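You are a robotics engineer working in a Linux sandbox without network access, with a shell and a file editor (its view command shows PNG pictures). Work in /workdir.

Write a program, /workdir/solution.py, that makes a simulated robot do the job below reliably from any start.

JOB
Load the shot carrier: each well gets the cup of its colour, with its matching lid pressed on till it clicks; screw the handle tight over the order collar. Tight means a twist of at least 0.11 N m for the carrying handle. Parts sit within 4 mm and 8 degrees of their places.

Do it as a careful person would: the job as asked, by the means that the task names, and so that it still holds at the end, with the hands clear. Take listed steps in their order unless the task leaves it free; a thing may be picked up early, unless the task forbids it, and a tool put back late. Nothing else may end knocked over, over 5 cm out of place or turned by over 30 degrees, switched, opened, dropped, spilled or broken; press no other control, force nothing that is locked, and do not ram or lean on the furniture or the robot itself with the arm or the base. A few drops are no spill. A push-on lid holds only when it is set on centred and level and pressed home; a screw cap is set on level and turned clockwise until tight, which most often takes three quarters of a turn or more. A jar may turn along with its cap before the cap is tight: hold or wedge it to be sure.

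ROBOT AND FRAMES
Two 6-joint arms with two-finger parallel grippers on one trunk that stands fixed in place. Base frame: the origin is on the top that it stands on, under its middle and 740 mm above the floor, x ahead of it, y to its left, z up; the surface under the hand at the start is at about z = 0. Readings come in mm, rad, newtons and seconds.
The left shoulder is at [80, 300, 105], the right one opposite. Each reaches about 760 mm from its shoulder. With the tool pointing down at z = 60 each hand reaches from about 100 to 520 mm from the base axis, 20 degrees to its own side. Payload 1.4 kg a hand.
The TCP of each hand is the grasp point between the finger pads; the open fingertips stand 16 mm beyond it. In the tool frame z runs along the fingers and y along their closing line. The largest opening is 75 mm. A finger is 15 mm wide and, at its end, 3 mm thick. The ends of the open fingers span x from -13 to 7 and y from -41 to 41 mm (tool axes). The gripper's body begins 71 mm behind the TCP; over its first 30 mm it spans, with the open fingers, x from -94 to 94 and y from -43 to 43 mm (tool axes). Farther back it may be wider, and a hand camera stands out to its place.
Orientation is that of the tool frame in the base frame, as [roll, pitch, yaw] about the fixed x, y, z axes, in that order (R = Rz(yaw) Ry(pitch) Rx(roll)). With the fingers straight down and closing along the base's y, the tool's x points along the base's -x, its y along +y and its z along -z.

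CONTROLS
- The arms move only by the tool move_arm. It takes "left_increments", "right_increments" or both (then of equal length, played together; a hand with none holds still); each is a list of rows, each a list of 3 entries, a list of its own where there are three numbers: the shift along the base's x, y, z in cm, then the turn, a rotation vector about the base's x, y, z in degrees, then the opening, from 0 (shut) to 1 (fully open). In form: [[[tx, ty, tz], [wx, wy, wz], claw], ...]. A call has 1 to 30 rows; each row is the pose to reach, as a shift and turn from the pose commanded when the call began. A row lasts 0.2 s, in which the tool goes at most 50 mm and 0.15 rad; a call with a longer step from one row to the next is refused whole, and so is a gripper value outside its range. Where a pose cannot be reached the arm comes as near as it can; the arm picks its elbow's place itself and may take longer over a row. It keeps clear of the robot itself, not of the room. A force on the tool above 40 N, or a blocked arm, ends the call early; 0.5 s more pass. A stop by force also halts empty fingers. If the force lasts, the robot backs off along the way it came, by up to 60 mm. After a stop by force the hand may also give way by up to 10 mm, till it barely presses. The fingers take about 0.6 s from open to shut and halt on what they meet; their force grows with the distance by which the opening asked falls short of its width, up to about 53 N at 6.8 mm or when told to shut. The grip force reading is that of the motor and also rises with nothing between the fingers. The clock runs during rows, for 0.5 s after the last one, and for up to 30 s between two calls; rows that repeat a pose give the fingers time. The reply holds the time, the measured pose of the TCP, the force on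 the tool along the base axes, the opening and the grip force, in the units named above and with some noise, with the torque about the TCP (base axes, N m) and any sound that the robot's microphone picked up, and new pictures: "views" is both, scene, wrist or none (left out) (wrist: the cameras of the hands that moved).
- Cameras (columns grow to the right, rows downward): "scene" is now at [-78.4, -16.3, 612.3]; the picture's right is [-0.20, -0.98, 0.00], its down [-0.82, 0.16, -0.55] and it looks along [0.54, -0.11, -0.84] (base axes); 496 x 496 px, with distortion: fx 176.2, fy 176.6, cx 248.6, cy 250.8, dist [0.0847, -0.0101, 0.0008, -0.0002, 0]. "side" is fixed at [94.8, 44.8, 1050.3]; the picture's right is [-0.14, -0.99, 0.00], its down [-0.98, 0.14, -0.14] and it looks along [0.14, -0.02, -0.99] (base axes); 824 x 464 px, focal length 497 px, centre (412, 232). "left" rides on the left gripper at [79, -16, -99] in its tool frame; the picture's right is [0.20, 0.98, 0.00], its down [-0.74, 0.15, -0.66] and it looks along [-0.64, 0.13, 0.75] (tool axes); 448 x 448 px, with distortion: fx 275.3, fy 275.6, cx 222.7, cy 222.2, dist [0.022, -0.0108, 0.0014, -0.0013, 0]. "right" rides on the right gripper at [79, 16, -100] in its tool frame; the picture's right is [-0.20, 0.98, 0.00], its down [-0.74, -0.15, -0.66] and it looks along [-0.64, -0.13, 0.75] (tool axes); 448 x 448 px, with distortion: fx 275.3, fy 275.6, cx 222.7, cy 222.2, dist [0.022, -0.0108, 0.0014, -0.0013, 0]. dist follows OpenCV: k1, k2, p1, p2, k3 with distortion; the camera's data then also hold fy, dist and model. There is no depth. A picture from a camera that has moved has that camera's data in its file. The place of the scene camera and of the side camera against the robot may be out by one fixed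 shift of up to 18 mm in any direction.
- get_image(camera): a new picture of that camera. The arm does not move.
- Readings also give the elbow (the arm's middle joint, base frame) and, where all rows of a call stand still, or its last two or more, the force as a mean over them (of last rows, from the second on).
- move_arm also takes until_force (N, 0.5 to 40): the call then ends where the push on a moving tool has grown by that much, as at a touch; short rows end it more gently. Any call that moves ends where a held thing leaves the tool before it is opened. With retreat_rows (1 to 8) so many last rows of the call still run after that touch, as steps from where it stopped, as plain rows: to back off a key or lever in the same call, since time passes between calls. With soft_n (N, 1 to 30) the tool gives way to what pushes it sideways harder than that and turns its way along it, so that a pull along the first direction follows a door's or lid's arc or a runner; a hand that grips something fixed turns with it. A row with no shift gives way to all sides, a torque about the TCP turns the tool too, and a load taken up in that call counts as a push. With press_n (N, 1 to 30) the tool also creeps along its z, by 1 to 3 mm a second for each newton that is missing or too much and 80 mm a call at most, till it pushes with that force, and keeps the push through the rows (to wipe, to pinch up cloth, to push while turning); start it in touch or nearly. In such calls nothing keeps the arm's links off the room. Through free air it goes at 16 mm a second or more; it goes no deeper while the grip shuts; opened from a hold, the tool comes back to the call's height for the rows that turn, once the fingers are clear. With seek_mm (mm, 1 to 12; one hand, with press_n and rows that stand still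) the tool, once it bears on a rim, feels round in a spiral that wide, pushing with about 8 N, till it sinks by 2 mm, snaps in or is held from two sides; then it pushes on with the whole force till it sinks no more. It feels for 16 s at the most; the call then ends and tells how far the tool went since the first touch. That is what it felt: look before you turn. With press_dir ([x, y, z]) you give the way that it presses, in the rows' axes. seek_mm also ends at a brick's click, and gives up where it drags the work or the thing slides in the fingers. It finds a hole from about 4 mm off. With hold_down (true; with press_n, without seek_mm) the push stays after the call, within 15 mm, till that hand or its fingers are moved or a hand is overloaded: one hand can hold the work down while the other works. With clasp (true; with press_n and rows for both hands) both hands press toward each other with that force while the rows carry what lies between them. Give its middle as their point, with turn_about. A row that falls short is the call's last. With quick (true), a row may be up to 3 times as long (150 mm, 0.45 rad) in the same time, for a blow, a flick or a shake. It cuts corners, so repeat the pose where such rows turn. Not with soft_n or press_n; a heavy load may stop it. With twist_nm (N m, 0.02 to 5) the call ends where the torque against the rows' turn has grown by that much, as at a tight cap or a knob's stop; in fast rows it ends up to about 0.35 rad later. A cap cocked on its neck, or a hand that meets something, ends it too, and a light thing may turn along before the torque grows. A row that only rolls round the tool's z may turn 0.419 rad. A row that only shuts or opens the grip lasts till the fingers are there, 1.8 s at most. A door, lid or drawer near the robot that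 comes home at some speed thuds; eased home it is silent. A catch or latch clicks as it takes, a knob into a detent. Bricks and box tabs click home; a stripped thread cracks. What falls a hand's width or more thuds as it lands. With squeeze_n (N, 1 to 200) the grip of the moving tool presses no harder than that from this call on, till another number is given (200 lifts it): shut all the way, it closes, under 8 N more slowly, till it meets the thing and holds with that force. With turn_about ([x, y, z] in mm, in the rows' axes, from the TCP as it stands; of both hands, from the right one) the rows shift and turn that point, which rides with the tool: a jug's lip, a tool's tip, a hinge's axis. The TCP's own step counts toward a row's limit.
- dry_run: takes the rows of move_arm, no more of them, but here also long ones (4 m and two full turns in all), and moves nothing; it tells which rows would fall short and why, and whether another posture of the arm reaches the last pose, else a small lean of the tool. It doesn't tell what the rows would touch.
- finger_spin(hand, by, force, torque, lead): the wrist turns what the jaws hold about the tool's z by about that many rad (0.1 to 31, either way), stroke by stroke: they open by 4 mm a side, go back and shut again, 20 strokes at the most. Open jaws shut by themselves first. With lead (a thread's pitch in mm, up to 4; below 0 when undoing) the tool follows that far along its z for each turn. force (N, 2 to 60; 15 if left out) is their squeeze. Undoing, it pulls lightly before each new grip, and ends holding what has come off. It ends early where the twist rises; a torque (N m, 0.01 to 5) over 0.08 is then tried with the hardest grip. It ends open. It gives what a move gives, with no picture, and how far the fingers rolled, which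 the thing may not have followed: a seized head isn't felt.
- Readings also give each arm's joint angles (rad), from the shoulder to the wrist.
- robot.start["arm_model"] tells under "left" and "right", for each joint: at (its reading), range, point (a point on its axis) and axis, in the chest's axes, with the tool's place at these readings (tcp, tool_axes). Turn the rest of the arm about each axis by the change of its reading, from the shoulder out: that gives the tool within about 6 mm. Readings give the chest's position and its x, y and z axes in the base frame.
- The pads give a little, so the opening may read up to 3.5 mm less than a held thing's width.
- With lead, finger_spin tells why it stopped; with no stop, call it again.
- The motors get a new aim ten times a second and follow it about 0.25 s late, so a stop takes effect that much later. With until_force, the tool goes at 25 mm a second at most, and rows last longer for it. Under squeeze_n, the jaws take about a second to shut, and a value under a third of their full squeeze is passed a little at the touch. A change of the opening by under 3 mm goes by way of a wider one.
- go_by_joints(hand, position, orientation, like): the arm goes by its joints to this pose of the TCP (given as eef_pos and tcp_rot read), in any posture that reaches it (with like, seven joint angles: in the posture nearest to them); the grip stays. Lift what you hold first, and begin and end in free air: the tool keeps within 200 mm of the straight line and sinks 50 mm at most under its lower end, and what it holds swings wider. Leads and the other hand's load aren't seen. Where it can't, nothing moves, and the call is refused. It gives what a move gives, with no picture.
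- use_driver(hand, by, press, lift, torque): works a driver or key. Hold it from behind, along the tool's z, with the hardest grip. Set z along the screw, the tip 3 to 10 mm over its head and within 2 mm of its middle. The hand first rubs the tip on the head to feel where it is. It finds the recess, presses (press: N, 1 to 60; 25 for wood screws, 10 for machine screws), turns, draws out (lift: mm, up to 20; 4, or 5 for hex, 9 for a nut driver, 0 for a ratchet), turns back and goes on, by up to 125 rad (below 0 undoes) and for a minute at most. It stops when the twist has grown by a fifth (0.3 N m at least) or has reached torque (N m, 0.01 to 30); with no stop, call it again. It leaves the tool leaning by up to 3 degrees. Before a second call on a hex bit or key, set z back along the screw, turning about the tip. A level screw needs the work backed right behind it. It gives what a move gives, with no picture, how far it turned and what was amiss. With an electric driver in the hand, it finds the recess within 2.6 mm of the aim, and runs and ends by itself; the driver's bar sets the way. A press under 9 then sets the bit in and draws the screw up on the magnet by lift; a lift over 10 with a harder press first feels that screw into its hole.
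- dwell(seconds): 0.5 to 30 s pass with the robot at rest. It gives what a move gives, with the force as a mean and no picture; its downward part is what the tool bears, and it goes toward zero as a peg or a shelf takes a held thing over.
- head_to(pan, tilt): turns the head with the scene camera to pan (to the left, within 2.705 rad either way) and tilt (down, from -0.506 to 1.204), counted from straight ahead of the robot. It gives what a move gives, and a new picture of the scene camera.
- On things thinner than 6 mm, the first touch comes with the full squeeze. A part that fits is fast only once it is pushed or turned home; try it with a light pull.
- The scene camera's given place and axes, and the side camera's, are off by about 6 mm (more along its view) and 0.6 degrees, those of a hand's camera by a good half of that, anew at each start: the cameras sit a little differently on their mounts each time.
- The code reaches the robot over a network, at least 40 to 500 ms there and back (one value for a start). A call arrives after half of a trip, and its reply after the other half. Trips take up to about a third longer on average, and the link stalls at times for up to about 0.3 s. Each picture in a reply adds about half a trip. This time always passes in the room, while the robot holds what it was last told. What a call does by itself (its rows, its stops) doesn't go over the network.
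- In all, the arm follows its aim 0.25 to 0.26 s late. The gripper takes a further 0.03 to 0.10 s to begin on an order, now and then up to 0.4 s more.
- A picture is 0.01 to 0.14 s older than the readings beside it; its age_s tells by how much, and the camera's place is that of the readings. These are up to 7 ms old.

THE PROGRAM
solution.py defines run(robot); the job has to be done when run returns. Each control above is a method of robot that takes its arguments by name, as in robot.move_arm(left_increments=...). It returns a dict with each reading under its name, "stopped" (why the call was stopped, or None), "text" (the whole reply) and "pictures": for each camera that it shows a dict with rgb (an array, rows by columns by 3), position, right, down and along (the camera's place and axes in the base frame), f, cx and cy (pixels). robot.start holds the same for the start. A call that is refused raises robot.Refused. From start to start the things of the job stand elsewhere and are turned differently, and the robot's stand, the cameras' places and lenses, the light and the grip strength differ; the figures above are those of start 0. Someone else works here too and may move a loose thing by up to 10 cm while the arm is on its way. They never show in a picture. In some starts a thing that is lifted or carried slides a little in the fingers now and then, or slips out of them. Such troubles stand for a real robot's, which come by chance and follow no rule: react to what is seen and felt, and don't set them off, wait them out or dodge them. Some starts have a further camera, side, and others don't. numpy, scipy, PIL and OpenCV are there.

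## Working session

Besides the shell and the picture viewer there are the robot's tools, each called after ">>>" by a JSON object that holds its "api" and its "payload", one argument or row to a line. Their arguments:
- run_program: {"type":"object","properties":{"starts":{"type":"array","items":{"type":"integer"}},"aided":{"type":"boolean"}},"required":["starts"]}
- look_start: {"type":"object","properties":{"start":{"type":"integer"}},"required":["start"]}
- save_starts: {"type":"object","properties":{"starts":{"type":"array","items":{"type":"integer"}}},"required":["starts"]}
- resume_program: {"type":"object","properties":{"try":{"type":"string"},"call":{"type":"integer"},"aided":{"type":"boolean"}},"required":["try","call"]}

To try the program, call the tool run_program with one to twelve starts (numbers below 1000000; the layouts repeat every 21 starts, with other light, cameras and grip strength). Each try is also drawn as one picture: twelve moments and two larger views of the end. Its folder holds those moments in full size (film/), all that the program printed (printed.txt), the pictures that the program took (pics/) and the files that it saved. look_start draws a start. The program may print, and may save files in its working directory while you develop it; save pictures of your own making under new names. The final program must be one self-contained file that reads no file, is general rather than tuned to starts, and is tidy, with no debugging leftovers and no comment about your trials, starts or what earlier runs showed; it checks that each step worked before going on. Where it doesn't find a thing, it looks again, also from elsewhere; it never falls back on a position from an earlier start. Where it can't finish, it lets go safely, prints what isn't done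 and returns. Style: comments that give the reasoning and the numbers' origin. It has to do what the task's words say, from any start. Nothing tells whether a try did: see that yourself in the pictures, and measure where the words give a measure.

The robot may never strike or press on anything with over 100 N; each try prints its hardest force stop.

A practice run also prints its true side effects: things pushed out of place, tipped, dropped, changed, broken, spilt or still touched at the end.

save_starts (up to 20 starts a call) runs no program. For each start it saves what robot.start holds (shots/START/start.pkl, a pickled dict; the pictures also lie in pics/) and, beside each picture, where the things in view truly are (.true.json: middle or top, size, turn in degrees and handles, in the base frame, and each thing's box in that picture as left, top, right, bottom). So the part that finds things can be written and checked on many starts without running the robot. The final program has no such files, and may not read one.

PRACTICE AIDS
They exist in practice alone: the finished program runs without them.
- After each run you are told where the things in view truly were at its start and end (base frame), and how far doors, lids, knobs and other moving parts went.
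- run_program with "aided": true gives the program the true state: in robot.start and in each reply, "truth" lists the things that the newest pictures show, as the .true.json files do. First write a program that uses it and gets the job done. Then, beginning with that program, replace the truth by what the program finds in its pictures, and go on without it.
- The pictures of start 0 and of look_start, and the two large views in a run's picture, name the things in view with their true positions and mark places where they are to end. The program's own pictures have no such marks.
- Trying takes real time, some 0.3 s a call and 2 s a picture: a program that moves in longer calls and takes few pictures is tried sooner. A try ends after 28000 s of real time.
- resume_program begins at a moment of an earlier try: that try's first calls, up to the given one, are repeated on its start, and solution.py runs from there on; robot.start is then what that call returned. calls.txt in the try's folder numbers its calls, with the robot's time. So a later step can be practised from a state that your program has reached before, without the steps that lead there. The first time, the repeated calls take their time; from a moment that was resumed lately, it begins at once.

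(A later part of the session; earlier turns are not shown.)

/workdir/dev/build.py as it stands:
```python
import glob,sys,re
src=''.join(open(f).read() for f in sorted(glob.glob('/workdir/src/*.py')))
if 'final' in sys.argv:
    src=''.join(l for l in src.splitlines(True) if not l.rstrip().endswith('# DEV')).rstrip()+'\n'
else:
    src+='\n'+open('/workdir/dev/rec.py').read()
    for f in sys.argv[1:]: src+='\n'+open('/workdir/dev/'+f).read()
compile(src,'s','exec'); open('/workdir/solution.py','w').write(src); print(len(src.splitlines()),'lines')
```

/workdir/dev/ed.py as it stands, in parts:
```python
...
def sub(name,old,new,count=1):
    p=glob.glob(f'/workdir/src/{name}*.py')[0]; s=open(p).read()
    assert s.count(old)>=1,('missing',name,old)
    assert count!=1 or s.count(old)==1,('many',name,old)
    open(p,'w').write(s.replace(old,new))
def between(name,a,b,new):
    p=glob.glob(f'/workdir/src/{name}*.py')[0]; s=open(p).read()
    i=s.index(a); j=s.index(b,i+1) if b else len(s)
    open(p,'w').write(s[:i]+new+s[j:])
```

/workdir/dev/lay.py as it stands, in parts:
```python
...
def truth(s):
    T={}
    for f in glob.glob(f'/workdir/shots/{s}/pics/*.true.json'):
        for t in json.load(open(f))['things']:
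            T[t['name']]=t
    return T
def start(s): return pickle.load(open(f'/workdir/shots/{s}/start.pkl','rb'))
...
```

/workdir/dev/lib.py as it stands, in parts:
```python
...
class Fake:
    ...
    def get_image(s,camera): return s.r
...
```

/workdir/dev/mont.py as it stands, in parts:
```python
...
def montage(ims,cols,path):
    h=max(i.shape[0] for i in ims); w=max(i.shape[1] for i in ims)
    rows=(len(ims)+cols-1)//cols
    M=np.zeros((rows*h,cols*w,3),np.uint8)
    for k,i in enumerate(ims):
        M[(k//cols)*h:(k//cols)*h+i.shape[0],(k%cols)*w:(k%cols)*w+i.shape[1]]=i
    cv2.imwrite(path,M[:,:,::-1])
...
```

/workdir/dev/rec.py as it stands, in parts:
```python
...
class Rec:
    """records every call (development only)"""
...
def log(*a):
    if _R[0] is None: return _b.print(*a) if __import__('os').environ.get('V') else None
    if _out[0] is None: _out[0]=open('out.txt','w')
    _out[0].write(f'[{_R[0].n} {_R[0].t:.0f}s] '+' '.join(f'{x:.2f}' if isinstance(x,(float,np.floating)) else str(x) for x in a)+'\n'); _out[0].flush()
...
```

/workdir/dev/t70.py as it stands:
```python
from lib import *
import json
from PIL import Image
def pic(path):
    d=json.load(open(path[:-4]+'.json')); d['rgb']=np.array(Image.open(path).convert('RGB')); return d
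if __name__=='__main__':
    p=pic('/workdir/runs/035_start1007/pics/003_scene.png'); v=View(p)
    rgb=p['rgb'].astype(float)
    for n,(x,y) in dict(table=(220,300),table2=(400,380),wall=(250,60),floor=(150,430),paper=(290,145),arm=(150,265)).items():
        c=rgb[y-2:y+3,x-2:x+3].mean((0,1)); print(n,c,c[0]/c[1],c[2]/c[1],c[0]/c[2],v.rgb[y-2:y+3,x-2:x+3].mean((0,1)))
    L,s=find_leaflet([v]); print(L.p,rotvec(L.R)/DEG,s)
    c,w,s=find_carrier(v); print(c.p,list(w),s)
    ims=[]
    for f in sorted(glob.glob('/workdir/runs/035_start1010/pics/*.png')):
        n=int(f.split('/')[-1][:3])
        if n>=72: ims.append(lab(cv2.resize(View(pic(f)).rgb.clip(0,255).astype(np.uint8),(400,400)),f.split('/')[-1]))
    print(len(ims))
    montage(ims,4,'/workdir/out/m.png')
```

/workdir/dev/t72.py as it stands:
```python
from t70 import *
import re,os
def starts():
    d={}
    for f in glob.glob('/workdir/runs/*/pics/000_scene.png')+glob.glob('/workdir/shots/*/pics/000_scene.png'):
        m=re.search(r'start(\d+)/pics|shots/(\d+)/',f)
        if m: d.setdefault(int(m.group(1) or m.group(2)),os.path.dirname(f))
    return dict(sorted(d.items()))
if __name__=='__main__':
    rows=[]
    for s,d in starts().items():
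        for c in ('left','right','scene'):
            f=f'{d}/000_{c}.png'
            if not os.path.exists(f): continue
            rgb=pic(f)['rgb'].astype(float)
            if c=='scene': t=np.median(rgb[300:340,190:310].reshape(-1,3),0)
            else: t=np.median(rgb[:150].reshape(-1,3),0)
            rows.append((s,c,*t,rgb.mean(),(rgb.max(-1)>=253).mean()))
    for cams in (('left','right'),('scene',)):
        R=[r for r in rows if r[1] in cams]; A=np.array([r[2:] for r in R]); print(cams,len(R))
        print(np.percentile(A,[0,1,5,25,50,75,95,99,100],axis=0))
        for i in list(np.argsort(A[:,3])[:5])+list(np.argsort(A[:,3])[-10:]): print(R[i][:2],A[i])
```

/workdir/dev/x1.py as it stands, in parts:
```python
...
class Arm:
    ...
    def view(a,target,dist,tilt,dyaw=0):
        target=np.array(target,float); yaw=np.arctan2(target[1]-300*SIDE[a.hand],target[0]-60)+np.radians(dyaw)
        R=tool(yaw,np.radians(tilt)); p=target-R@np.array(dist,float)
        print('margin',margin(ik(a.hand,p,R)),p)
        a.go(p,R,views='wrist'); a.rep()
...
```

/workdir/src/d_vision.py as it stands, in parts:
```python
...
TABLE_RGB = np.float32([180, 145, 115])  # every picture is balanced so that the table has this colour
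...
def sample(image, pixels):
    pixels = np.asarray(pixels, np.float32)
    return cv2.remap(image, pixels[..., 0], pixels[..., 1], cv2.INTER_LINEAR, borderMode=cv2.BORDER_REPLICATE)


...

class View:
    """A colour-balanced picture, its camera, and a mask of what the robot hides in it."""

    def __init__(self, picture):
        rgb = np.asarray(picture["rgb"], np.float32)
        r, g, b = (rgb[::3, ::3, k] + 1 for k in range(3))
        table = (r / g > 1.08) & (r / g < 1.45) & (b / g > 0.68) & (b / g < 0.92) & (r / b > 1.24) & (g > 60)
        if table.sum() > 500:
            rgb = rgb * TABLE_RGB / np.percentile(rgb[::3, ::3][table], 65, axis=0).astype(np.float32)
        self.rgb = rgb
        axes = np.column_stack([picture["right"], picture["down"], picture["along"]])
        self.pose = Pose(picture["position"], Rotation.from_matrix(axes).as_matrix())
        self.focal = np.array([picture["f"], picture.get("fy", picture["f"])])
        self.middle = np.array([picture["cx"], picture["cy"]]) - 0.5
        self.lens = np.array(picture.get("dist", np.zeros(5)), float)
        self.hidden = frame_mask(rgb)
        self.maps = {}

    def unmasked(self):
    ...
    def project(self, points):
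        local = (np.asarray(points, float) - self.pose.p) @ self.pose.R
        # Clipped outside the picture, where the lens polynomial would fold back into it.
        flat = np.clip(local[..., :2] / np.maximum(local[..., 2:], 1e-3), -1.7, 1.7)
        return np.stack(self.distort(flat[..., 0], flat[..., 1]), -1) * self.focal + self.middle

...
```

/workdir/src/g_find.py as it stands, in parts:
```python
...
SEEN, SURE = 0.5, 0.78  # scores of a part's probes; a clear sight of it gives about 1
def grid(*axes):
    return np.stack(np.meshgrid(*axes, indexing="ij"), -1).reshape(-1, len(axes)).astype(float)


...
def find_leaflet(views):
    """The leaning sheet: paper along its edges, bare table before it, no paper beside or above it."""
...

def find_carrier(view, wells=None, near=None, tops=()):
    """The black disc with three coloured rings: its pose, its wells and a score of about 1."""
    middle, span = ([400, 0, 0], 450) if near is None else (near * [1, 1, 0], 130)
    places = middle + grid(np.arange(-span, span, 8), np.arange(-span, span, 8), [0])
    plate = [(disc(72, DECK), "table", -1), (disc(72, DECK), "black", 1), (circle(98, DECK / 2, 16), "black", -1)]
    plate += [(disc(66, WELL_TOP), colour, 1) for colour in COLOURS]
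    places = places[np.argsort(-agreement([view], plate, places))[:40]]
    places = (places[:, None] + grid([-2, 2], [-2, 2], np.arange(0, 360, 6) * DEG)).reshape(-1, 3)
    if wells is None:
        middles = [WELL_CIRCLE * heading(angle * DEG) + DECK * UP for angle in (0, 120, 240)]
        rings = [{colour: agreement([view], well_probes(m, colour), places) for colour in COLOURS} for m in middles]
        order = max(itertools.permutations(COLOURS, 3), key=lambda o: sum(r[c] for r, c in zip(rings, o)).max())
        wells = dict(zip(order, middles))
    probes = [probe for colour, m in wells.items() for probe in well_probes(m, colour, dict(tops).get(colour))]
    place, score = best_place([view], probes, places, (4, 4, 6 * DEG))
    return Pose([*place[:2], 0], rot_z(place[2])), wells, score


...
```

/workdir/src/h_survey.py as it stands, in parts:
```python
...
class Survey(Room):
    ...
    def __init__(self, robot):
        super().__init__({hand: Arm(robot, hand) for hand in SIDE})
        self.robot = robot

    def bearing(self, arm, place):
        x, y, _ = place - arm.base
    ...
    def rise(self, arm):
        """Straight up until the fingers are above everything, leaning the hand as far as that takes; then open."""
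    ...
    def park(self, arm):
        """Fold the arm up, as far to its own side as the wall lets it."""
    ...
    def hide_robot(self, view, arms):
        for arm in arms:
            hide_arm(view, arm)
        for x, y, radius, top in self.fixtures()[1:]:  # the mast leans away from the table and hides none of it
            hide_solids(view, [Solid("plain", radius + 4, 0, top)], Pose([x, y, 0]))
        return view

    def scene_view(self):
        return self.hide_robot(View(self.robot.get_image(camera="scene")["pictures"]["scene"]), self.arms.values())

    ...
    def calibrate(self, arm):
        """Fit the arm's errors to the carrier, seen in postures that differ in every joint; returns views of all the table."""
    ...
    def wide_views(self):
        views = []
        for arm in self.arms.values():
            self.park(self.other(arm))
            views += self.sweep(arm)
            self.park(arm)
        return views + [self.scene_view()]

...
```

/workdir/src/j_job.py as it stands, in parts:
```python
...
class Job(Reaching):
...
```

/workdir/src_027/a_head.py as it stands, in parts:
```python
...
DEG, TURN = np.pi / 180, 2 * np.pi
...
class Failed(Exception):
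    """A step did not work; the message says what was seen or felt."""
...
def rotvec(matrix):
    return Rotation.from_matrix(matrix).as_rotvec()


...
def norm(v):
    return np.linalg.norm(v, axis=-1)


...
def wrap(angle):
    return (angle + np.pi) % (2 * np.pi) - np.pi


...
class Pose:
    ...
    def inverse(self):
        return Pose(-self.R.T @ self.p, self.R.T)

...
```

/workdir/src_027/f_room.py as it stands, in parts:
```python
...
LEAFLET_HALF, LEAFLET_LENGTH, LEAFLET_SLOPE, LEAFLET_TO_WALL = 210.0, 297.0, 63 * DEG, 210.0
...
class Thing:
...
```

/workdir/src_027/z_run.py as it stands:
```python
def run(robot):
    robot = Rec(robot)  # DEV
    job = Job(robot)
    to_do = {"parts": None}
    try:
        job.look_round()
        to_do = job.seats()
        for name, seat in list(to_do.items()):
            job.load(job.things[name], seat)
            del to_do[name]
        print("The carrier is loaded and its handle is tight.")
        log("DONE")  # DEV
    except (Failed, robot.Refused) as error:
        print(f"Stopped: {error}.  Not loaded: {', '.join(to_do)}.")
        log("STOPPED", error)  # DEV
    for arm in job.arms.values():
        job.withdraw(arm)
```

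```bash
cd /workdir/dev; cat > t73.py <<'EOF'
from t72 import *
rows=[]; keys=[]
for s,d in starts().items():
    for c in ('left','right','scene'):
        p=pic(f'{d}/000_{c}.png'); v=View(p); raw=p['rgb'].astype(np.float32)
        gain=v.rgb.sum((0,1))/raw.sum((0,1)); old=TABLE_RGB/gain
        if c=='scene': px=v.project(grid(np.arange(60,400,10),np.arange(-200,201,10),[0]))
        else: px=grid(np.arange(5,445,8),np.arange(5,150,8))
        col=sample(raw,px[None])[0]+1
        ch=np.log(col[:,:2]/col[:,1:]); med=np.median(ch,0); near=norm(ch-med)<0.06
        rows.append([*med,near.mean(),*(np.log(old[:2]/old[1:])-med),old[1]/np.percentile(col[near,1],65) if near.any() else 0]); keys.append((s,c))
A=np.array(rows); np.set_printoptions(precision=3)
for cams in (('left','right'),('scene',)):
    m=np.array([k[1] in cams for k in keys]); I=np.nonzero(m)[0]; print(cams); print(np.percentile(A[m],[0,1,5,50,95,99,100],axis=0))
    print('worst tint diff'); 
    for i in I[np.argsort(-norm(A[m,3:5]))[:8]]: print(keys[i],keys[i][0]%21,A[i])
    print('least near')
    for i in I[np.argsort(A[m,2])[:8]]: print(keys[i],keys[i][0]%21,A[i])
EOF
python3 t73.py
```

```text
('left', 'right')
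[[ 0.     0.     0.286 -0.016 -0.063  0.501]
 [ 0.132  0.123  0.352 -0.009 -0.008  0.853]
 [ 0.159  0.151  0.595  0.     0.004  0.881]
 [ 0.22   0.218  0.856  0.014  0.021  0.933]
 [ 0.277  0.278  0.969  0.026  0.042  0.992]
 [ 0.317  0.304  0.981  0.032  0.055  1.024]
 [ 0.358  0.343  0.99   0.159  0.1    1.073]]
worst tint diff
(1010, 'right') 2 [0.    0.    0.894 0.159 0.1   0.501]
(2113, 'right') 13 [0.049 0.083 0.688 0.043 0.065 0.821]
(211, 'right') 1 [0.145 0.154 0.315 0.025 0.069 0.918]
(2038, 'right') 1 [0.211 0.163 0.351 0.032 0.056 0.911]
(85, 'right') 1 [0.207 0.154 0.353 0.021 0.061 0.97 ]
(2143, 'right') 1 [0.175 0.205 0.373 0.032 0.055 0.897]
(2048, 'left') 11 [ 0.259  0.294  0.949 -0.006 -0.063  0.896]
(22, 'right') 1 [0.182 0.192 0.379 0.026 0.054 0.939]
least near
(232, 'right') 1 [ 0.225  0.192  0.286 -0.004  0.014  0.905]
(211, 'right') 1 [0.145 0.154 0.315 0.025 0.069 0.918]
(148, 'right') 1 [0.183 0.193 0.327 0.031 0.051 0.944]
(64, 'right') 1 [0.223 0.184 0.347 0.028 0.01  0.887]
(169, 'right') 1 [0.218 0.204 0.351 0.036 0.048 0.925]
(2038, 'right') 1 [0.211 0.163 0.351 0.032 0.056 0.911]
(85, 'right') 1 [0.207 0.154 0.353 0.021 0.061 0.97 ]
(127, 'right') 1 [ 0.245  0.214  0.36  -0.001  0.031  0.981]
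('scene',)
[[ 0.092  0.124  0.684 -0.123 -0.18   0.836]
 [ 0.126  0.136  0.706 -0.082 -0.123  0.88 ]
 [ 0.158  0.16   0.742 -0.017 -0.037  0.916]
 [ 0.216  0.228  0.827  0.    -0.003  0.981]
 [ 0.28   0.286  0.897  0.014  0.017  1.037]
 [ 0.3    0.306  0.901  0.018  0.025  1.072]
 [ 0.332  0.322  0.905  0.02   0.03   1.084]]
worst tint diff
(1007, 'scene') 20 [ 0.266  0.306  0.827 -0.087 -0.18   0.864]
(2127, 'scene') 6 [ 0.273  0.3    0.772 -0.123 -0.132  0.881]
(2010, 'scene') 15 [ 0.28   0.322  0.834 -0.08  -0.155  0.947]
(2055, 'scene') 18 [ 0.332  0.288  0.844 -0.099 -0.103  0.941]
(45, 'scene') 3 [ 0.284  0.277  0.71  -0.03  -0.118  0.957]
(153, 'scene') 6 [ 0.285  0.316  0.748 -0.044 -0.081  0.978]
(7, 'scene') 7 [ 0.276  0.275  0.772 -0.016 -0.088  0.95 ]
(2115, 'scene') 15 [ 0.271  0.286  0.82  -0.013 -0.083  0.907]
least near
(1011, 'scene') 3 [ 0.174  0.199  0.684 -0.004 -0.012  1.01 ]
(108, 'scene') 3 [ 0.214  0.237  0.702 -0.    -0.001  1.005]
(2040, 'scene') 3 [ 0.227  0.257  0.706 -0.002  0.004  0.969]
(2082, 'scene') 3 [0.194 0.221 0.707 0.002 0.002 0.983]
(2103, 'scene') 3 [ 0.186  0.207  0.709 -0.001  0.01   0.976]
(2061, 'scene') 3 [0.2   0.251 0.709 0.002 0.003 0.981]
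(45, 'scene') 3 [ 0.284  0.277  0.71  -0.03  -0.118  0.957]
(2019, 'scene') 3 [0.254 0.238 0.71  0.003 0.016 0.979]
```

```bash
cd /workdir/dev; cat > t74.py <<'EOF'
from t72 import *
S=starts()
montage([lab(cv2.resize(pic(f'{S[s]}/000_{c}.png')['rgb'],(340,340),interpolation=cv2.INTER_AREA),f'{s} {c}') for s,c in [(2113,'right'),(2113,'left'),(2110,'right'),(2002,'right'),(2048,'left'),(211,'right'),(232,'right'),(2134,'right')]],4,'/workdir/out/m3.png')
EOF
python3 t74.py
```

```text
(no output)
```

View /workdir/out/m3.png

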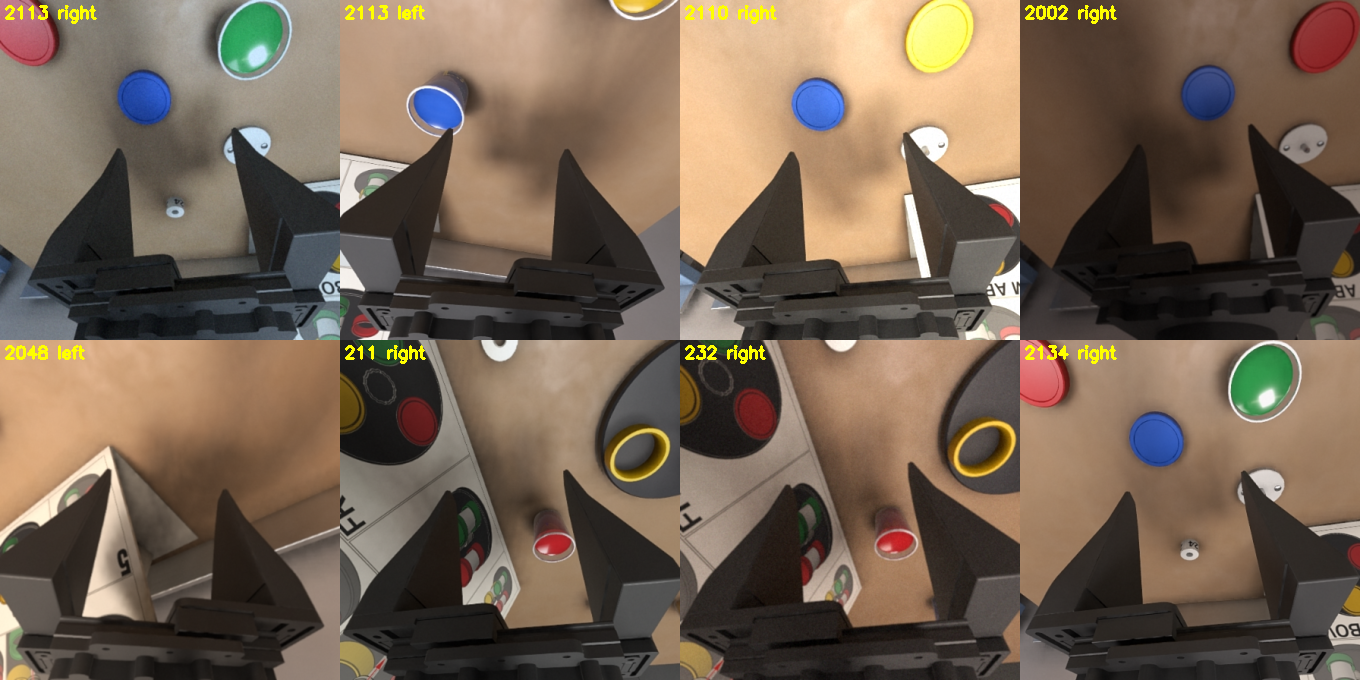

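```bash
cd /workdir/dev; cp -r ../src ../src_035; grep -n "View(" ../src/*.py; cat ed.py; cat > t75.py <<'EOF'
from t72 import *
def tints(rgb): return np.log((rgb[..., :2] + 1) / (rgb[..., 1:] + 1))
def table_tint(picture,pc=88,w=0.08):
    rgb = cv2.resize(np.float32(picture["rgb"]), None, fx=1/4, fy=1/4, interpolation=cv2.INTER_AREA).reshape(-1,3)
    t = tints(rgb[rgb[:,1] > 45])
    t = t[(np.abs(t - 0.22) < 0.25).all(1)]
    tint=np.median(t[t.sum(1) >= np.percentile(t.sum(1), 75)],axis=0)
    for _ in range(4):
        tint=np.median(t[norm(t-tint)<0.12],axis=0)
    return tint
rows=[]; keys=[]
for s,d in starts().items():
    for c in ('left','right','scene'):
        p=pic(f'{d}/000_{c}.png'); v=View(p); raw=p['rgb'].astype(np.float32)
        if c=='scene': px=v.project(grid(np.arange(60,400,10),np.arange(-200,201,10),[0]))
        elif s%21==1 and c=='right': px=grid(np.arange(230,320,4),np.arange(35,150,4))
        else: px=grid(np.arange(5,445,8),np.arange(5,150,8))
        col=sample(raw,px[None])[0]+1
        ch=np.log(col[:,:2]/col[:,1:]); med=np.median(ch,0); near=norm(ch-med)<0.06
        rows.append([*med,near.mean(),*(table_tint(p)-med)]); keys.append((s,c))
A=np.array(rows); np.set_printoptions(precision=3)
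for cams in (('left','right'),('scene',)):
    m=np.array([k[1] in cams for k in keys]); I=np.nonzero(m)[0]; print(cams); print(np.percentile(A[m],[0,1,5,50,95,99,100],axis=0))
    for i in I[np.argsort(-norm(A[m,3:5]))[:6]]: print(keys[i],keys[i][0]%21,A[i])
EOF
python3 t75.py
```

```text
../src/e_arm.py:26:        self.mount = self.reading.inverse() * View(robot.start["pictures"][hand]).pose
../src/e_arm.py:152:        view = View(self.stay(rows, views="wrist")["pictures"][self.hand])
../src/h_survey.py:55:        return self.hide_robot(View(self.robot.get_image(camera="scene")["pictures"]["scene"]), self.arms.values())
import glob
def sub(name,old,new,count=1):
    p=glob.glob(f'/workdir/src/{name}*.py')[0]; s=open(p).read()
    assert s.count(old)>=1,('missing',name,old)
    assert count!=1 or s.count(old)==1,('many',name,old)
    open(p,'w').write(s.replace(old,new))
def between(name,a,b,new):
    p=glob.glob(f'/workdir/src/{name}*.py')[0]; s=open(p).read()
    i=s.index(a); j=s.index(b,i+1) if b else len(s)
    open(p,'w').write(s[:i]+new+s[j:])
('left', 'right')
[[0.    0.    0.569 0.004 0.006]
 [0.135 0.128 0.585 0.008 0.007]
 [0.159 0.151 0.67  0.01  0.013]
 [0.22  0.219 0.865 0.017 0.023]
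 [0.277 0.278 0.972 0.024 0.034]
 [0.317 0.304 0.988 0.028 0.041]
 [0.358 0.343 1.    0.136 0.083]]
(1010, 'right') 2 [0.    0.    0.894 0.136 0.083]
(2064, 'left') 6 [0.232 0.212 0.694 0.021 0.045]
(2133, 'right') 12 [0.26  0.208 0.721 0.025 0.043]
(2070, 'right') 12 [0.211 0.238 0.728 0.029 0.038]
(111, 'left') 6 [0.219 0.223 0.671 0.019 0.044]
(33, 'right') 12 [0.203 0.211 0.764 0.025 0.04 ]
('scene',)
[[ 0.092  0.124  0.684 -0.013 -0.015]
 [ 0.126  0.136  0.706 -0.009 -0.009]
 [ 0.158  0.16   0.742 -0.002 -0.004]
 [ 0.216  0.228  0.827  0.005  0.005]
 [ 0.28   0.286  0.897  0.018  0.019]
 [ 0.3    0.306  0.901  0.023  0.027]
 [ 0.332  0.322  0.905  0.025  0.033]]
(1, 'scene') 1 [0.208 0.212 0.775 0.023 0.033]
(190, 'scene') 1 [0.236 0.23  0.808 0.025 0.027]
(2002, 'scene') 7 [0.266 0.237 0.762 0.018 0.028]
(22, 'scene') 1 [0.247 0.255 0.803 0.023 0.025]
(2059, 'scene') 1 [0.212 0.243 0.81  0.018 0.028]
(211, 'scene') 1 [0.183 0.2   0.814 0.025 0.017]
```

```bash
cd /workdir/dev; cat > e1.py <<'EOF'
from ed import *
sub('d_','''class View:
    """A colour-balanced picture, its camera, and a mask of what the robot hides in it."""

    def __init__(self, picture):
        rgb = np.asarray(picture["rgb"], np.float32)
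        r, g, b = (rgb[::3, ::3, k] + 1 for k in range(3))
        table = (r / g > 1.08) & (r / g < 1.45) & (b / g > 0.68) & (b / g < 0.92) & (r / b > 1.24) & (g > 60)
        if table.sum() > 500:
            rgb = rgb * TABLE_RGB / np.percentile(rgb[::3, ::3][table], 65, axis=0).astype(np.float32)
        self.rgb = rgb
''','''def tint(rgb):
    """How far red outweighs green, and green blue.  The wall's and the paper's are 0.2 or more from the table's."""
    return np.log((rgb[..., :2] + 1) / (rgb[..., 1:] + 1))


def unclipped(rgb, table):
    """Where the table is too bright for the camera, fill the clipped channels up to its tint."""
    rgb = np.array(rgb, np.float32)
    for k in (1, 0):
        filled = np.minimum(rgb[..., k + 1] / table[k + 1], 1.2) * table[k]
        rgb[..., k] = np.maximum(rgb[..., k], filled * (rgb[..., k] > 250))
    return rgb


def table_colour(rgb, guess):
    """The table's colour in a picture, from the pixels that are about like the guess."""
    pixels = rgb[::3, ::3].reshape(-1, 3)
    pixels = pixels[(norm(tint(pixels) - tint(guess)) < 0.13) & (pixels[:, 1] > 0.45 * guess[1])]
    return np.float32(np.percentile(pixels, 65, axis=0) if len(pixels) > 500 else guess)


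def learn_table(picture):
    """The table's colour in a camera of unknown cast: at the start it is the warmest of the large pale areas."""
    dazzled = (np.asarray(picture["rgb"])[..., 0] > 250).mean() > 0.2
    rgb = unclipped(picture["rgb"], TABLE_RGB * (3 if dazzled else 1))
    pixels = cv2.blur(rgb, (4, 4))[::4, ::4].reshape(-1, 3)
    pale = pixels[(pixels[:, 1] > 45) & (np.abs(tint(pixels) - tint(TABLE_RGB)) < 0.25).all(1)]
    colour = pale[np.argsort(-tint(pale).sum(1))[:len(pale) // 4]].mean(0)
    for _ in range(4):
        colour = table_colour(rgb, colour)
    return colour


class View:
    """A colour-balanced picture, its camera, and a mask of what the robot hides in it."""

    def __init__(self, picture, table):
        rgb = unclipped(picture["rgb"], table)
        self.rgb = rgb * TABLE_RGB / table_colour(rgb, table)
''')
sub('e_','''        self.mount = self.reading.inverse() * View(robot.start["pictures"][hand]).pose
''','''        self.table = learn_table(robot.start["pictures"][hand])
        self.mount = self.reading.inverse() * View(robot.start["pictures"][hand], self.table).pose
''')
sub('e_','["pictures"][self.hand])','["pictures"][self.hand], self.table)')
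sub('h_','''        self.robot = robot
''','''        self.robot = robot
        self.table = learn_table(robot.start["pictures"]["scene"])
''')
sub('h_','''        return self.hide_robot(View(self.robot.get_image(camera="scene")["pictures"]["scene"]), self.arms.values())
''','''        picture = self.robot.get_image(camera="scene")["pictures"]["scene"]
        return self.hide_robot(View(picture, self.table), self.arms.values())
''')
EOF
python3 e1.py; cat > t76.py <<'EOF'
from t72 import *
def old(rgb):
    r, g, b = (rgb[::3, ::3, k] + 1 for k in range(3))
    table = (r / g > 1.08) & (r / g < 1.45) & (b / g > 0.68) & (b / g < 0.92) & (r / b > 1.24) & (g > 60)
    return np.percentile(rgb[::3, ::3][table], 65, axis=0) if table.sum()>500 else TABLE_RGB
if __name__=='__main__':
  rows=[]; keys=[]
  for s,d in starts().items():
    for c in ('left','right','scene'):
        p=pic(f'{d}/000_{c}.png'); T=learn_table(p); v=View(p,T); raw=p['rgb'].astype(np.float32)
        if c=='scene': px=v.project(grid(np.arange(60,400,10),np.arange(-200,201,10),[0]))
        elif s%21==1 and c=='right': px=grid(np.arange(230,320,4),np.arange(35,150,4))
        else: px=grid(np.arange(5,445,8),np.arange(5,150,8))
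        col=sample(raw,px[None])[0]
        ch=tint(col); med=np.median(ch,0); near=norm(ch-med)<0.06
        rows.append([*med,T[1]/np.percentile(col[near,1],65),*(tint(T)-med),T[1]/old(raw)[1]]); keys.append((s,c))
  A=np.array(rows); np.set_printoptions(precision=3)
  for cams in (('left','right'),('scene',)):
    m=np.array([k[1] in cams for k in keys]); I=np.nonzero(m)[0]; print(cams); print(np.percentile(A[m],[0,1,5,50,95,99,100],axis=0))
    for i in I[np.argsort(-norm(A[m,3:5]))[:5]]: print(keys[i],keys[i][0]%21,A[i])
EOF
python3 t76.py; cat lay.py | head -30; cat /workdir/shots/2000/pics/000_scene.true.json | head -c 900
```

```text
('left', 'right')
[[ 0.     0.     0.85  -0.013 -0.01   0.913]
 [ 0.135  0.128  0.864 -0.008 -0.004  0.974]
 [ 0.159  0.151  0.888  0.001  0.004  0.991]
 [ 0.22   0.219  0.94   0.013  0.019  1.   ]
 [ 0.277  0.278  1.     0.023  0.038  1.008]
 [ 0.317  0.304  1.038  0.028  0.044  1.026]
 [ 0.358  0.343  1.261  0.216  0.231  2.512]]
(1010, 'right') 2 [0.    0.    1.261 0.216 0.231 2.512]
(2033, 'right') 17 [0.176 0.19  0.944 0.013 0.052 1.007]
(2065, 'right') 7 [0.235 0.211 0.898 0.022 0.044 1.   ]
(27, 'left') 6 [0.248 0.193 0.973 0.023 0.044 1.   ]
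(2002, 'right') 7 [0.275 0.232 0.913 0.016 0.047 0.913]
('scene',)
[[ 0.092  0.124  0.892 -0.023 -0.028  0.99 ]
 [ 0.126  0.136  0.902 -0.019 -0.02   0.993]
 [ 0.158  0.16   0.93  -0.014 -0.017  1.   ]
 [ 0.216  0.228  0.991 -0.001 -0.003  1.   ]
 [ 0.28   0.286  1.05   0.011  0.015  1.029]
 [ 0.3    0.306  1.079  0.018  0.024  1.094]
 [ 0.332  0.322  1.093  0.021  0.03   1.157]]
(1, 'scene') 1 [0.208 0.212 0.906 0.017 0.03  1.008]
(2076, 'scene') 18 [ 0.231  0.203  1.081 -0.014 -0.028  1.   ]
(190, 'scene') 1 [0.236 0.23  0.902 0.02  0.023 1.074]
(211, 'scene') 1 [0.183 0.2   0.944 0.017 0.023 1.   ]
(2119, 'scene') 19 [ 0.185  0.165  1.071 -0.004 -0.028  0.994]
import json,glob,pickle,numpy as np
def truth(s):
    T={}
    for f in glob.glob(f'/workdir/shots/{s}/pics/*.true.json'):
        for t in json.load(open(f))['things']:
            T[t['name']]=t
    return T
def start(s): return pickle.load(open(f'/workdir/shots/{s}/start.pkl','rb'))
if __name__=='__main__':
    for s in range(40):
        T=truth(s); d=start(s)
        print(s, list(d['pictures']), d['left_eef_pos'], d['right_eef_pos'], d['head pan, tilt'], d['pictures']['scene']['position'], d['pictures']['side']['position'] if 'side' in d['pictures'] else None)
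        print('    ', '; '.join(f"{k.replace(' shot','')} {int(v['centre'][0])},{int(v['centre'][1])}" + (f" z{v['foot_top_z']}" if v['foot_top_z'][0]!=0 else '')+(f" tilt{v['tilt']}" if v['tilt'] else '') for k,v in sorted(T.items())))
    S={}
    for s in range(40):
        for k,v in truth(s).items(): S.setdefault(k,set()).add(tuple(v['size']))
    print(S)
{"time_s": 0.0, "things": [{"name": "shot carrier", "centre": [409.0, -107.0, 25.0], "size": [158.0, 158.0, 49.0], "yaw": -175.0, "tilt": 0, "foot_top_z": [0.0, 49.0], "box": [238, 222, 278, 255]}, {"name": "green shot cup", "centre": [203.0, 260.0, 26.0], "size": [50.0, 50.0, 52.0], "yaw": -137.0, "tilt": 0, "foot_top_z": [0.0, 52.0], "box": [136, 287, 159, 308]}, {"name": "yellow shot cup", "centre": [372.0, 101.0, 26.0], "size": [50.0, 50.0, 52.0], "yaw": -25.0, "tilt": 0, "foot_top_z": [0.0, 52.0], "box": [195, 239, 210, 257]}, {"name": "red shot cup", "centre": [279.0, 159.0, 26.0], "size": [50.0, 50.0, 52.0], "yaw": -108.0, "tilt": 0, "foot_top_z": [0.0, 52.0], "box": [175, 262, 193, 281]}, {"name": "order collar", "centre": [313.0, -285.0, 10.0], "size": [28.0, 27.0, 20.0], "yaw": 11.0, "tilt": 0, "foot_top_z": [0.0, 20.0], "box": [306, 249, 315, 258]}, {"name": "green shot lid", 
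```

```bash
cd /workdir/dev; cat > t77.py <<'EOF'
from t72 import *
import multiprocessing as mp
def one(s):
    st=start(s); T=truth(s); f=Fake(st); f.r=st; job=Job(f)
    v=job.scene_view(); L,ls=find_leaflet([v]); C,w,cs=find_carrier(v)
    l=T['leaflet']; c=T.get('shot carrier')
    mid=L([LEAFLET_LENGTH*np.cos(LEAFLET_SLOPE)/2,0,0])
    return [s,s%21,*(L.R.T@(np.r_[l['centre'][:2],0]-mid))[:2],wrap(rotvec(L.R)[2]-(l['yaw']+90)*DEG)/DEG,ls,norm(C.p[:2]-c['centre'][:2]) if c else -1,cs,'blue' in w]
if __name__=='__main__':
    S=sorted(int(x) for x in os.listdir('/workdir/shots'))
    with mp.Pool(2) as P: A=np.array(P.map(one,S),float)
    np.save('/workdir/out/t77.npy',A)
    print(len(A)); print(np.percentile(A[:,2:],[0,1,5,50,95,99,100],axis=0))
    for key in (-norm(A[:,2:4]),A[:,5],-A[:,6],A[:,7]): print(A[np.argsort(key)[:6]])
EOF
time OMP_NUM_THREADS=1 python3 t77.py
```

```text
200
[[-20.19 -26.49  -5.19   1.45   0.35   0.68   0.  ]
 [ -6.12 -20.81  -3.76   1.6    1.35   0.7    0.  ]
 [  0.21 -12.45  -1.5    1.9    3.05   0.73   0.  ]
 [ 17.27   0.89  -0.06   2.39   9.45   0.87   0.  ]
 [ 31.38  13.63   1.5    2.57  22.34   0.9    0.  ]
 [ 40.83  18.5    2.06   2.6   27.34   0.9    0.  ]
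 [ 41.66  27.45   2.44   2.61  35.75   0.91   0.  ]]
[[  27.      6.     41.4    18.39   -0.44    2.53   25.28    0.86    0.  ]
 [2066.      8.     40.82   10.35   -1.44    2.44   20.51    0.87    0.  ]
 [   1.      1.     41.66   -1.37   -3.75    1.45   15.74    0.72    0.  ]
 [2127.      6.     40.8     8.31   -0.94    2.53   16.77    0.84    0.  ]
 [2073.     15.     33.95   -9.08   -0.94    2.43   13.09    0.86    0.  ]
 [2070.     12.     21.72  -26.49   -0.81    2.61   21.58    0.9     0.  ]]
[[   1.      1.     41.66   -1.37   -3.75    1.45   15.74    0.72    0.  ]
 [  22.      1.     13.25   10.34   -2.19    1.59    7.56    0.88    0.  ]
 [2143.      1.      0.33    8.79   -4.88    1.6    10.3     0.86    0.  ]
 [2122.      1.     17.74   18.48   -2.      1.71   18.92    0.81    0.  ]
 [2099.     20.      0.82   -1.51    1.69    1.72   15.26    0.91    0.  ]
 [2038.      1.     -3.45    6.06   -5.19    1.75   14.15    0.88    0.  ]]
[[2071.     13.    -20.19    9.72   -0.75    2.14   35.75    0.87    0.  ]
 [2009.     14.     -5.1   -10.84   -0.38    2.02   29.18    0.85    0.  ]
 [  18.     18.     -8.85    5.65    0.75    2.28   27.32    0.88    0.  ]
 [2118.     18.     -2.6    -7.68   -0.56    2.31   27.29    0.88    0.  ]
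 [  27.      6.     41.4    18.39   -0.44    2.53   25.28    0.86    0.  ]
 [2092.     13.     -1.75    3.71    0.      2.37   25.      0.86    0.  ]]
[[2053.     16.     19.81    2.95    0.38    2.48    7.04    0.68    0.  ]
 [2030.     14.     21.35   19.9     0.06    2.4    18.74    0.69    0.  ]
 [2135.     14.     11.52   12.63    0.81    2.46   18.74    0.7     0.  ]
 [2003.      8.     19.4     5.15   -0.62    2.47    9.06    0.7     0.  ]
 [2035.     19.     27.24   -4.15    1.81    2.34    4.61    0.71    0.  ]
 [   1.      1.     41.66   -1.37   -3.75    1.45   15.74    0.72    0.  ]]
real	1m56.391s
user	3m13.868s
sys	0m15.627s
```

```bash
cd /workdir/dev; sed -n '/def look_round/,$p' ../src/h_survey.py; cat ../src/z_run.py; cat x7.py; cat s; cat o
```

```text
    def look_round(self):
        for arm in self.arms.values():
            self.rise(arm)
        scene = self.scene_view()
        self.leaflet, _ = find_leaflet([scene])
        self.carrier, self.wells, _ = find_carrier(scene)
        for arm in self.arms.values():
            self.park(arm)
        self.carrier, self.wells, _ = find_carrier(self.scene_view())
        views = []
        for arm in self.arms.values():
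            for _ in range(3):
                own = self.calibrate(arm)
                self.park(arm)
                scene = self.scene_view()
                carrier = find_carrier(scene, self.wells)[0]
                if own and norm(carrier.p - self.carrier.p) < 12:
                    break
                log("carrier moved", carrier.p, self.carrier.p, len(own))  # DEV
                self.carrier = carrier  # the landmark was moved meanwhile
            else:
                raise Failed(f"the {arm.hand} camera does not see the carrier well")
            views += own
        views.append(scene)
        wanted = [Thing(kind, colour, np.zeros(3)) for kind in ("cup", "lid") for colour in COLOURS]
        wanted += [Thing(kind, None, np.zeros(3)) for kind in ("collar", "handle", "stand")]
        keep("survey", views=views, job=self)  # DEV
        for thing, score in self.identify(views, wanted).items():
            if score < SURE and self.belongs(thing):
                self.seek(thing)


def run(robot):
    robot = Rec(robot)  # DEV
    job, loaded = Job(robot), []
    try:
        job.look_round()
        for name, seat in job.seats().items():
            job.load(job.things[name], seat)
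            loaded.append(name)
        print("The carrier is loaded and its handle is tight.")
        log("DONE")  # DEV
    except (Failed, robot.Refused) as error:
        parts = ["collar", *(f"{colour} {kind}" for kind in ("cup", "lid") for colour in job.wells or ["any"]), "handle"]
        print(f"Stopped: {error}.  Not loaded: {', '.join(name for name in parts if name not in loaded)}.")
        log("STOPPED", error)  # DEV
    finally:
        for arm in job.arms.values():
            job.withdraw(arm)
def run(robot):
    S=restore(robot); job=S.job
    job.load(job.things[S.name],S.seat); log('DONE')
_run=run
def run(robot):
    try: _run(robot)
    except Exception as e: log(_tb.format_exc())
#!/bin/bash
./o $1 | grep -E "==|seek|stray|FAILED|slid|search|moved|relay|DONE|STOPPED|Error|!|found.*T\[[^]]*[0-9]{2}" | grep -v "heard: snap}" | sed 's#/workdir/runs/##' | cut -c1-${3:-130} | head -${2:-90}
#!/bin/bash
# o run[:start] [grep -v pattern]
r=${1%%:*}; s=${1#*:}; [ "$s" = "$1" ] && s='*'
for f in /workdir/runs/$(printf %03d $r)_start$s/out.txt; do echo "== $f"; sed "s/'//g; s/\.0\b//g; s/, carrier: .*//; s/  */ /g; s/\[ /[/g" $f | grep -Ev "${2:-XXXX}"; done
```

```bash
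cd /workdir/dev; cat > e2.py <<'EOF'
from ed import *
between('h_','''    def look_round(self):''','''        wanted = [Thing(kind, colour''','''    def spot_leaflet(self):
        """Find the leaflet, which marks the wall.  It scores about 2.4, or 1.5 behind an arm; other things score under 1."""
        pan, tilt = self.robot.start["head pan, tilt"]
        views = []
        for turn in (0.5, -0.5, 0):
            views.append(self.scene_view())
            self.leaflet, score = find_leaflet(views)
            log("leaflet", self.leaflet.p, score)  # DEV
            if score > 1.7:
                return
            self.robot.head_to(pan=pan + turn, tilt=tilt)
        if score < 1:
            raise Failed("the leaflet is nowhere to be seen")

    def spot_carrier(self):
        """The carrier's pose and wells as the head sees them, or else the hands."""
        carrier, wells, score = find_carrier(self.scene_view(), self.wells)
        log("carrier", carrier.p, score)  # DEV
        if score < SEEN:
            carrier, wells, score = max((find_carrier(view, self.wells) for view in self.wide_views()), key=lambda f: f[2])
            log("carrier search", carrier.p, score)  # DEV
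        if score < SEEN:
            raise Failed("the carrier is nowhere to be seen")
        return carrier, wells

    def look_round(self):
        for arm in self.arms.values():
            self.rise(arm)
        self.spot_leaflet()
        for arm in self.arms.values():
            self.park(arm)
        self.carrier, self.wells = self.spot_carrier()
        views = []
        for arm in self.arms.values():
            for _ in range(3):
                own = self.calibrate(arm)
                self.park(arm)
                carrier, _ = self.spot_carrier()
                if own and norm(carrier.p - self.carrier.p) < 12:
                    break
                log("carrier moved", carrier.p, self.carrier.p, len(own))  # DEV
                self.carrier = carrier  # the landmark was moved meanwhile
            else:
                raise Failed(f"the {arm.hand} camera does not see the carrier well")
            views += own
        views.append(self.scene_view())
''')
sub('g_','''def find_carrier(view, wells=None, near=None, tops=()):
    """The black disc with three coloured rings: its pose, its wells and a score of about 1."""''','''def find_carrier(view, wells, near=None, tops=()):
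    """The black disc with three coloured rings: its pose, its wells (found if none are given) and a score of about 1."""''')
sub('g_','''    if wells is None:
''','''    if not wells:
''')
EOF
python3 e2.py; grep -n "find_carrier(" ../src/*.py; cat > x8.py <<'EOF'
_leaf,_carr=find_leaflet,find_carrier
def find_leaflet(views):
    p,s=_leaf(views); log('true leaflet score',s); return p,min(s,1.5)
def find_carrier(view,wells,near=None,tops=()):
    p,w,s=_carr(view,wells,near,tops)
    return p,w,(0.1 if view.rgb.shape[0]==496 else s)
def run(robot):
    robot=Rec(robot)
    try:
        job=Job(robot); job.look_round(); log('DONE')
    except Exception: log(_tb.format_exc())
EOF
python3 build.py x8.py
```

```text
../src/g_find.py:73:def find_carrier(view, wells, near=None, tops=()):
../src/h_survey.py:86:            rough = find_carrier(view, self.wells, self.carrier.p)[0]
../src/h_survey.py:235:        carrier, wells, score = find_carrier(self.scene_view(), self.wells)
../src/h_survey.py:238:            carrier, wells, score = max((find_carrier(view, self.wells) for view in self.wide_views()), key=lambda f: f[2])
../src/j_job.py:17:            rough = find_carrier(view, self.wells, self.carrier.p, tops)[0]
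1974 lines
```

>>> {"api": "run_program", "payload": {
  "starts": [1007,2143],
  "aided": true
}}

```text
start 1007: the program ran to its end; ended at 420 s after 186 calls; force stops 0; side effects: none; picture: runs/044_start1007/film.png
truly, at the start (base frame, mm): shot carrier middle [340.0, -49.0, 25.0], turned 162.0 degrees; green shot cup middle [206.0, 273.0, 26.0], turned -6.0 degrees; yellow shot cup middle [377.0, 224.0, 26.0], turned -19.0 degrees; red shot cup middle [506.0, -78.0, 26.0], turned 17.0 degrees; order collar middle [182.0, 29.0, 10.0], turned 170.0 degrees; green shot lid middle [495.0, -194.0, 6.0], turned -157.0 degrees; yellow shot lid middle [319.0, -212.0, 6.0], turned -6.0 degrees; red shot lid middle [206.0, -251.0, 6.0], turned 119.0 degrees; carrying handle middle [488.0, 216.0, 52.0], turned -138.0 degrees; blue shot cup middle [420.0, 330.0, 26.0], turned -90.0 degrees; blue shot lid middle [400.0, -230.0, 6.0], turned -90.0 degrees; leaflet middle [659.0, 60.0, 133.0], turned -90.0 degrees
truly, at the end (base frame, mm): shot carrier middle [340.0, -49.0, 25.0], turned 162.0 degrees; green shot cup middle [206.0, 273.0, 26.0], turned -6.0 degrees; yellow shot cup middle [377.0, 224.0, 26.0], turned -19.0 degrees; red shot cup middle [506.0, -78.0, 26.0], turned 17.0 degrees; order collar middle [182.0, 29.0, 10.0], turned 170.0 degrees; green shot lid middle [495.0, -194.0, 6.0], turned -157.0 degrees; yellow shot lid middle [319.0, -212.0, 6.0], turned -6.0 degrees; red shot lid middle [206.0, -251.0, 6.0], turned 119.0 degrees; carrying handle middle [488.0, 216.0, 52.0], turned -138.0 degrees; blue shot cup middle [420.0, 330.0, 26.0], turned -90.0 degrees; blue shot lid middle [400.0, -230.0, 6.0], turned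 -90.0 degrees; leaflet middle [659.0, 60.0, 133.0], turned -90.0 degrees

start 2143: the program ran to its end; ended at 330 s after 138 calls; force stops 0; side effects: none; picture: runs/044_start2143/film.png
truly, at the start (base frame, mm): shot carrier middle [415.0, -53.0, 25.0], turned -169.0 degrees; green shot cup middle [600.0, 57.0, 26.0], turned -107.0 degrees; yellow shot cup middle [767.0, 37.0, 26.0], turned -104.0 degrees; red shot cup middle [511.0, -194.0, 26.0], turned -122.0 degrees; order collar middle [309.0, -210.0, 10.0], turned 114.0 degrees; green shot lid middle [255.0, 5.0, 6.0], turned -146.0 degrees; yellow shot lid middle [276.0, 154.0, 6.0], turned -166.0 degrees; red shot lid middle [76.0, -123.0, 6.0], turned -44.0 degrees; carrying handle middle [87.0, -160.0, 52.0], turned 127.0 degrees; leaflet middle [444.0, -357.0, 133.0], turned -180.0 degrees; blue shot lid middle [170.0, -100.0, 6.0], turned 180.0 degrees; blue shot cup middle [730.0, -120.0, 26.0], turned 180.0 degrees
truly, at the end (base frame, mm): shot carrier middle [415.0, -53.0, 25.0], turned -169.0 degrees; green shot cup middle [600.0, 57.0, 26.0], turned -107.0 degrees; yellow shot cup middle [767.0, 37.0, 26.0], turned -104.0 degrees; red shot cup middle [511.0, -194.0, 26.0], turned -122.0 degrees; order collar middle [309.0, -210.0, 10.0], turned 114.0 degrees; green shot lid middle [255.0, 5.0, 6.0], turned -146.0 degrees; yellow shot lid middle [276.0, 154.0, 6.0], turned -166.0 degrees; red shot lid middle [76.0, -123.0, 6.0], turned -44.0 degrees; carrying handle middle [87.0, -160.0, 52.0], turned 127.0 degrees; blue shot lid middle [170.0, -100.0, 6.0], turned 180.0 degrees; leaflet middle [444.0, -357.0, 133.0], turned -180.0 degrees; blue shot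 cup middle [730.0, -120.0, 26.0], turned 180.0 degrees
```

```bash
cd /workdir/dev; ./o 36 | cut -c1-150 | head -120
```

```text
== /workdir/runs/036_start*/out.txtsed: can't read /workdir/runs/036_start*/out.txt: No such file or directory
```

```bash
cd /workdir/dev; ./o 44 | grep -E "==|leaflet|carrier|seek|DONE|Error|found" | cut -c1-150 | head -90
```

```text
== /workdir/runs/044_start1007/out.txt
[3 3s] true leaflet score 2.24
[3 3s] leaflet [558.5 48.25 0. ] 1.50
[5 5s] true leaflet score 2.24
[5 5s] leaflet [561.5 48. 0. ] 1.50
[7 8s] true leaflet score 2.20
[7 8s] leaflet [559.25 49.25 0. ] 1.50
[11 18s] carrier [330.25 -60.5 0. ] 0.10
[30 57s] carrier search [327.5 -93.25 0. ] 0.75
[55 116s] carrier [330.25 -60.5 0. ] 0.10
[74 154s] carrier search [329. -73.75 0. ] 0.71
[74 154s] carrier moved [329. -73.75 0. ] [327.5 -93.25 0. ] 11
[99 210s] carrier [330.75 -60.5 0. ] 0.10
[118 249s] carrier search [324.5 -69.5 0. ] 0.80
[142 301s] carrier [330.25 -60.5 0. ] 0.10
[161 340s] carrier search [328.25 -77.25 0. ] 0.90
[162 340s] found blue lid [388. -254. 0.] 1.00 T[0 -1 0] t0
[162 340s] found stand [470. -147. 0.] 0.98 
[162 340s] found yellow lid [307. -238. 0.] 0.98 T[0 1 0] t0
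[162 340s] found green lid [481. -219. 0.] 0.97 T[2 -1 0] t0
[162 340s] found collar [171. 6. 0.] 0.96 T[0 -1 0] t0
[162 340s] found red lid [196. -264. 0.] 0.87 T[-2 -11 0] t0
[162 340s] found green cup [196. 263. 0.] 0.75 T[1 -14 0] t0
[162 340s] found blue cup [411. 302. 0.] 0.73 T[1 3 0] t0
[162 340s] found yellow cup [369. 198. 0.] 0.68 T[-1 1 0] t0
[162 340s] found red cup [492. -103. 0.] 0.67 T[3 -1 0] t0
[162 340s] found handle [480. 193. 0.] 0.61 T[-1 -3 0] t0
[166 360s] seek green cup 0 2 [193. 245. 0.] 1.05 T[4 4 0] t0
[172 376s] seek yellow cup 0 3 [368. 197. 0.] 1.05 T[-1 2 0] t0
[179 397s] seek red cup 0 3 [493. -102. 0.] 0.80 T[2 -2 0] t0
[186 420s] seek handle 0 3 [479. 189. 0.] 0.97 T[0 2 0] t0
[186 420s] DONE
== /workdir/runs/044_start2143/out.txt
[3 3s] true leaflet score 1.84
[3 3s] leaflet [451. -278.5 0. ] 1.50
[5 6s] true leaflet score 1.94
[5 6s] leaflet [447.25 -278.75 0. ] 1.50
[7 9s] true leaflet score 1.89
[7 9s] leaflet [447. -278.5 0. ] 1.50
[11 19s] carrier [420.5 -61.25 0. ] 0.10
[28 54s] carrier search [429.75 -46. 0. ] 0.78
[52 112s] carrier [420.5 -61.25 0. ] 0.10
[69 147s] carrier search [433.75 -45.75 0. ] 0.82
[91 197s] carrier [419.75 -61.5 0. ] 0.10
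[108 232s] carrier search [427.75 -47.5 0. ] 0.84
[109 232s] found green lid [264. -8. 0.] 1.06 T[0 0 0] t0
[109 232s] found yellow lid [268. 141. 0.] 0.92 T[-2 2 0] t0
[109 232s] found stand [314. -189. 0.] 0.91 
[109 232s] found collar [344. -214. 0.] 0.91 T[-1 -1 0] t0
[109 232s] found blue lid [196. -122. 0.] 0.82 T[-3 0 0] t0
[109 232s] found handle [87. -170. 0.] 0.80 T[31 -22 0] t0
[109 232s] found green cup [597. 85. 0.] 0.73 T[3 0 0] t0
[109 232s] found red cup [541. -174. 0.] 0.65 T[1 -1 0] t0
[109 232s] found blue cup [745. -71. 0.] 0.60 T[6 -3 0] t0
[109 232s] found red lid [76. -131. 0.] 0.58 T[26 -26 0] t0
[109 232s] found yellow cup [760. 85. 0.] 0.55 T[8 1 0] t0
[116 261s] seek green cup 0 3 [599. 85. 0.] 0.85 T[1 0 0] t0
[123 281s] seek red cup 0 3 [538. -175. 0.] 0.75 T[4 0 0] t0
[130 307s] seek red lid 0 3 [106. -154. 0.] 0.86 T[-4 -3 0] t0
[138 330s] seek yellow cup 0 3 [769. 89. 0.] 0.76 T[-1 -3 0] t0
[138 330s] DONE
```

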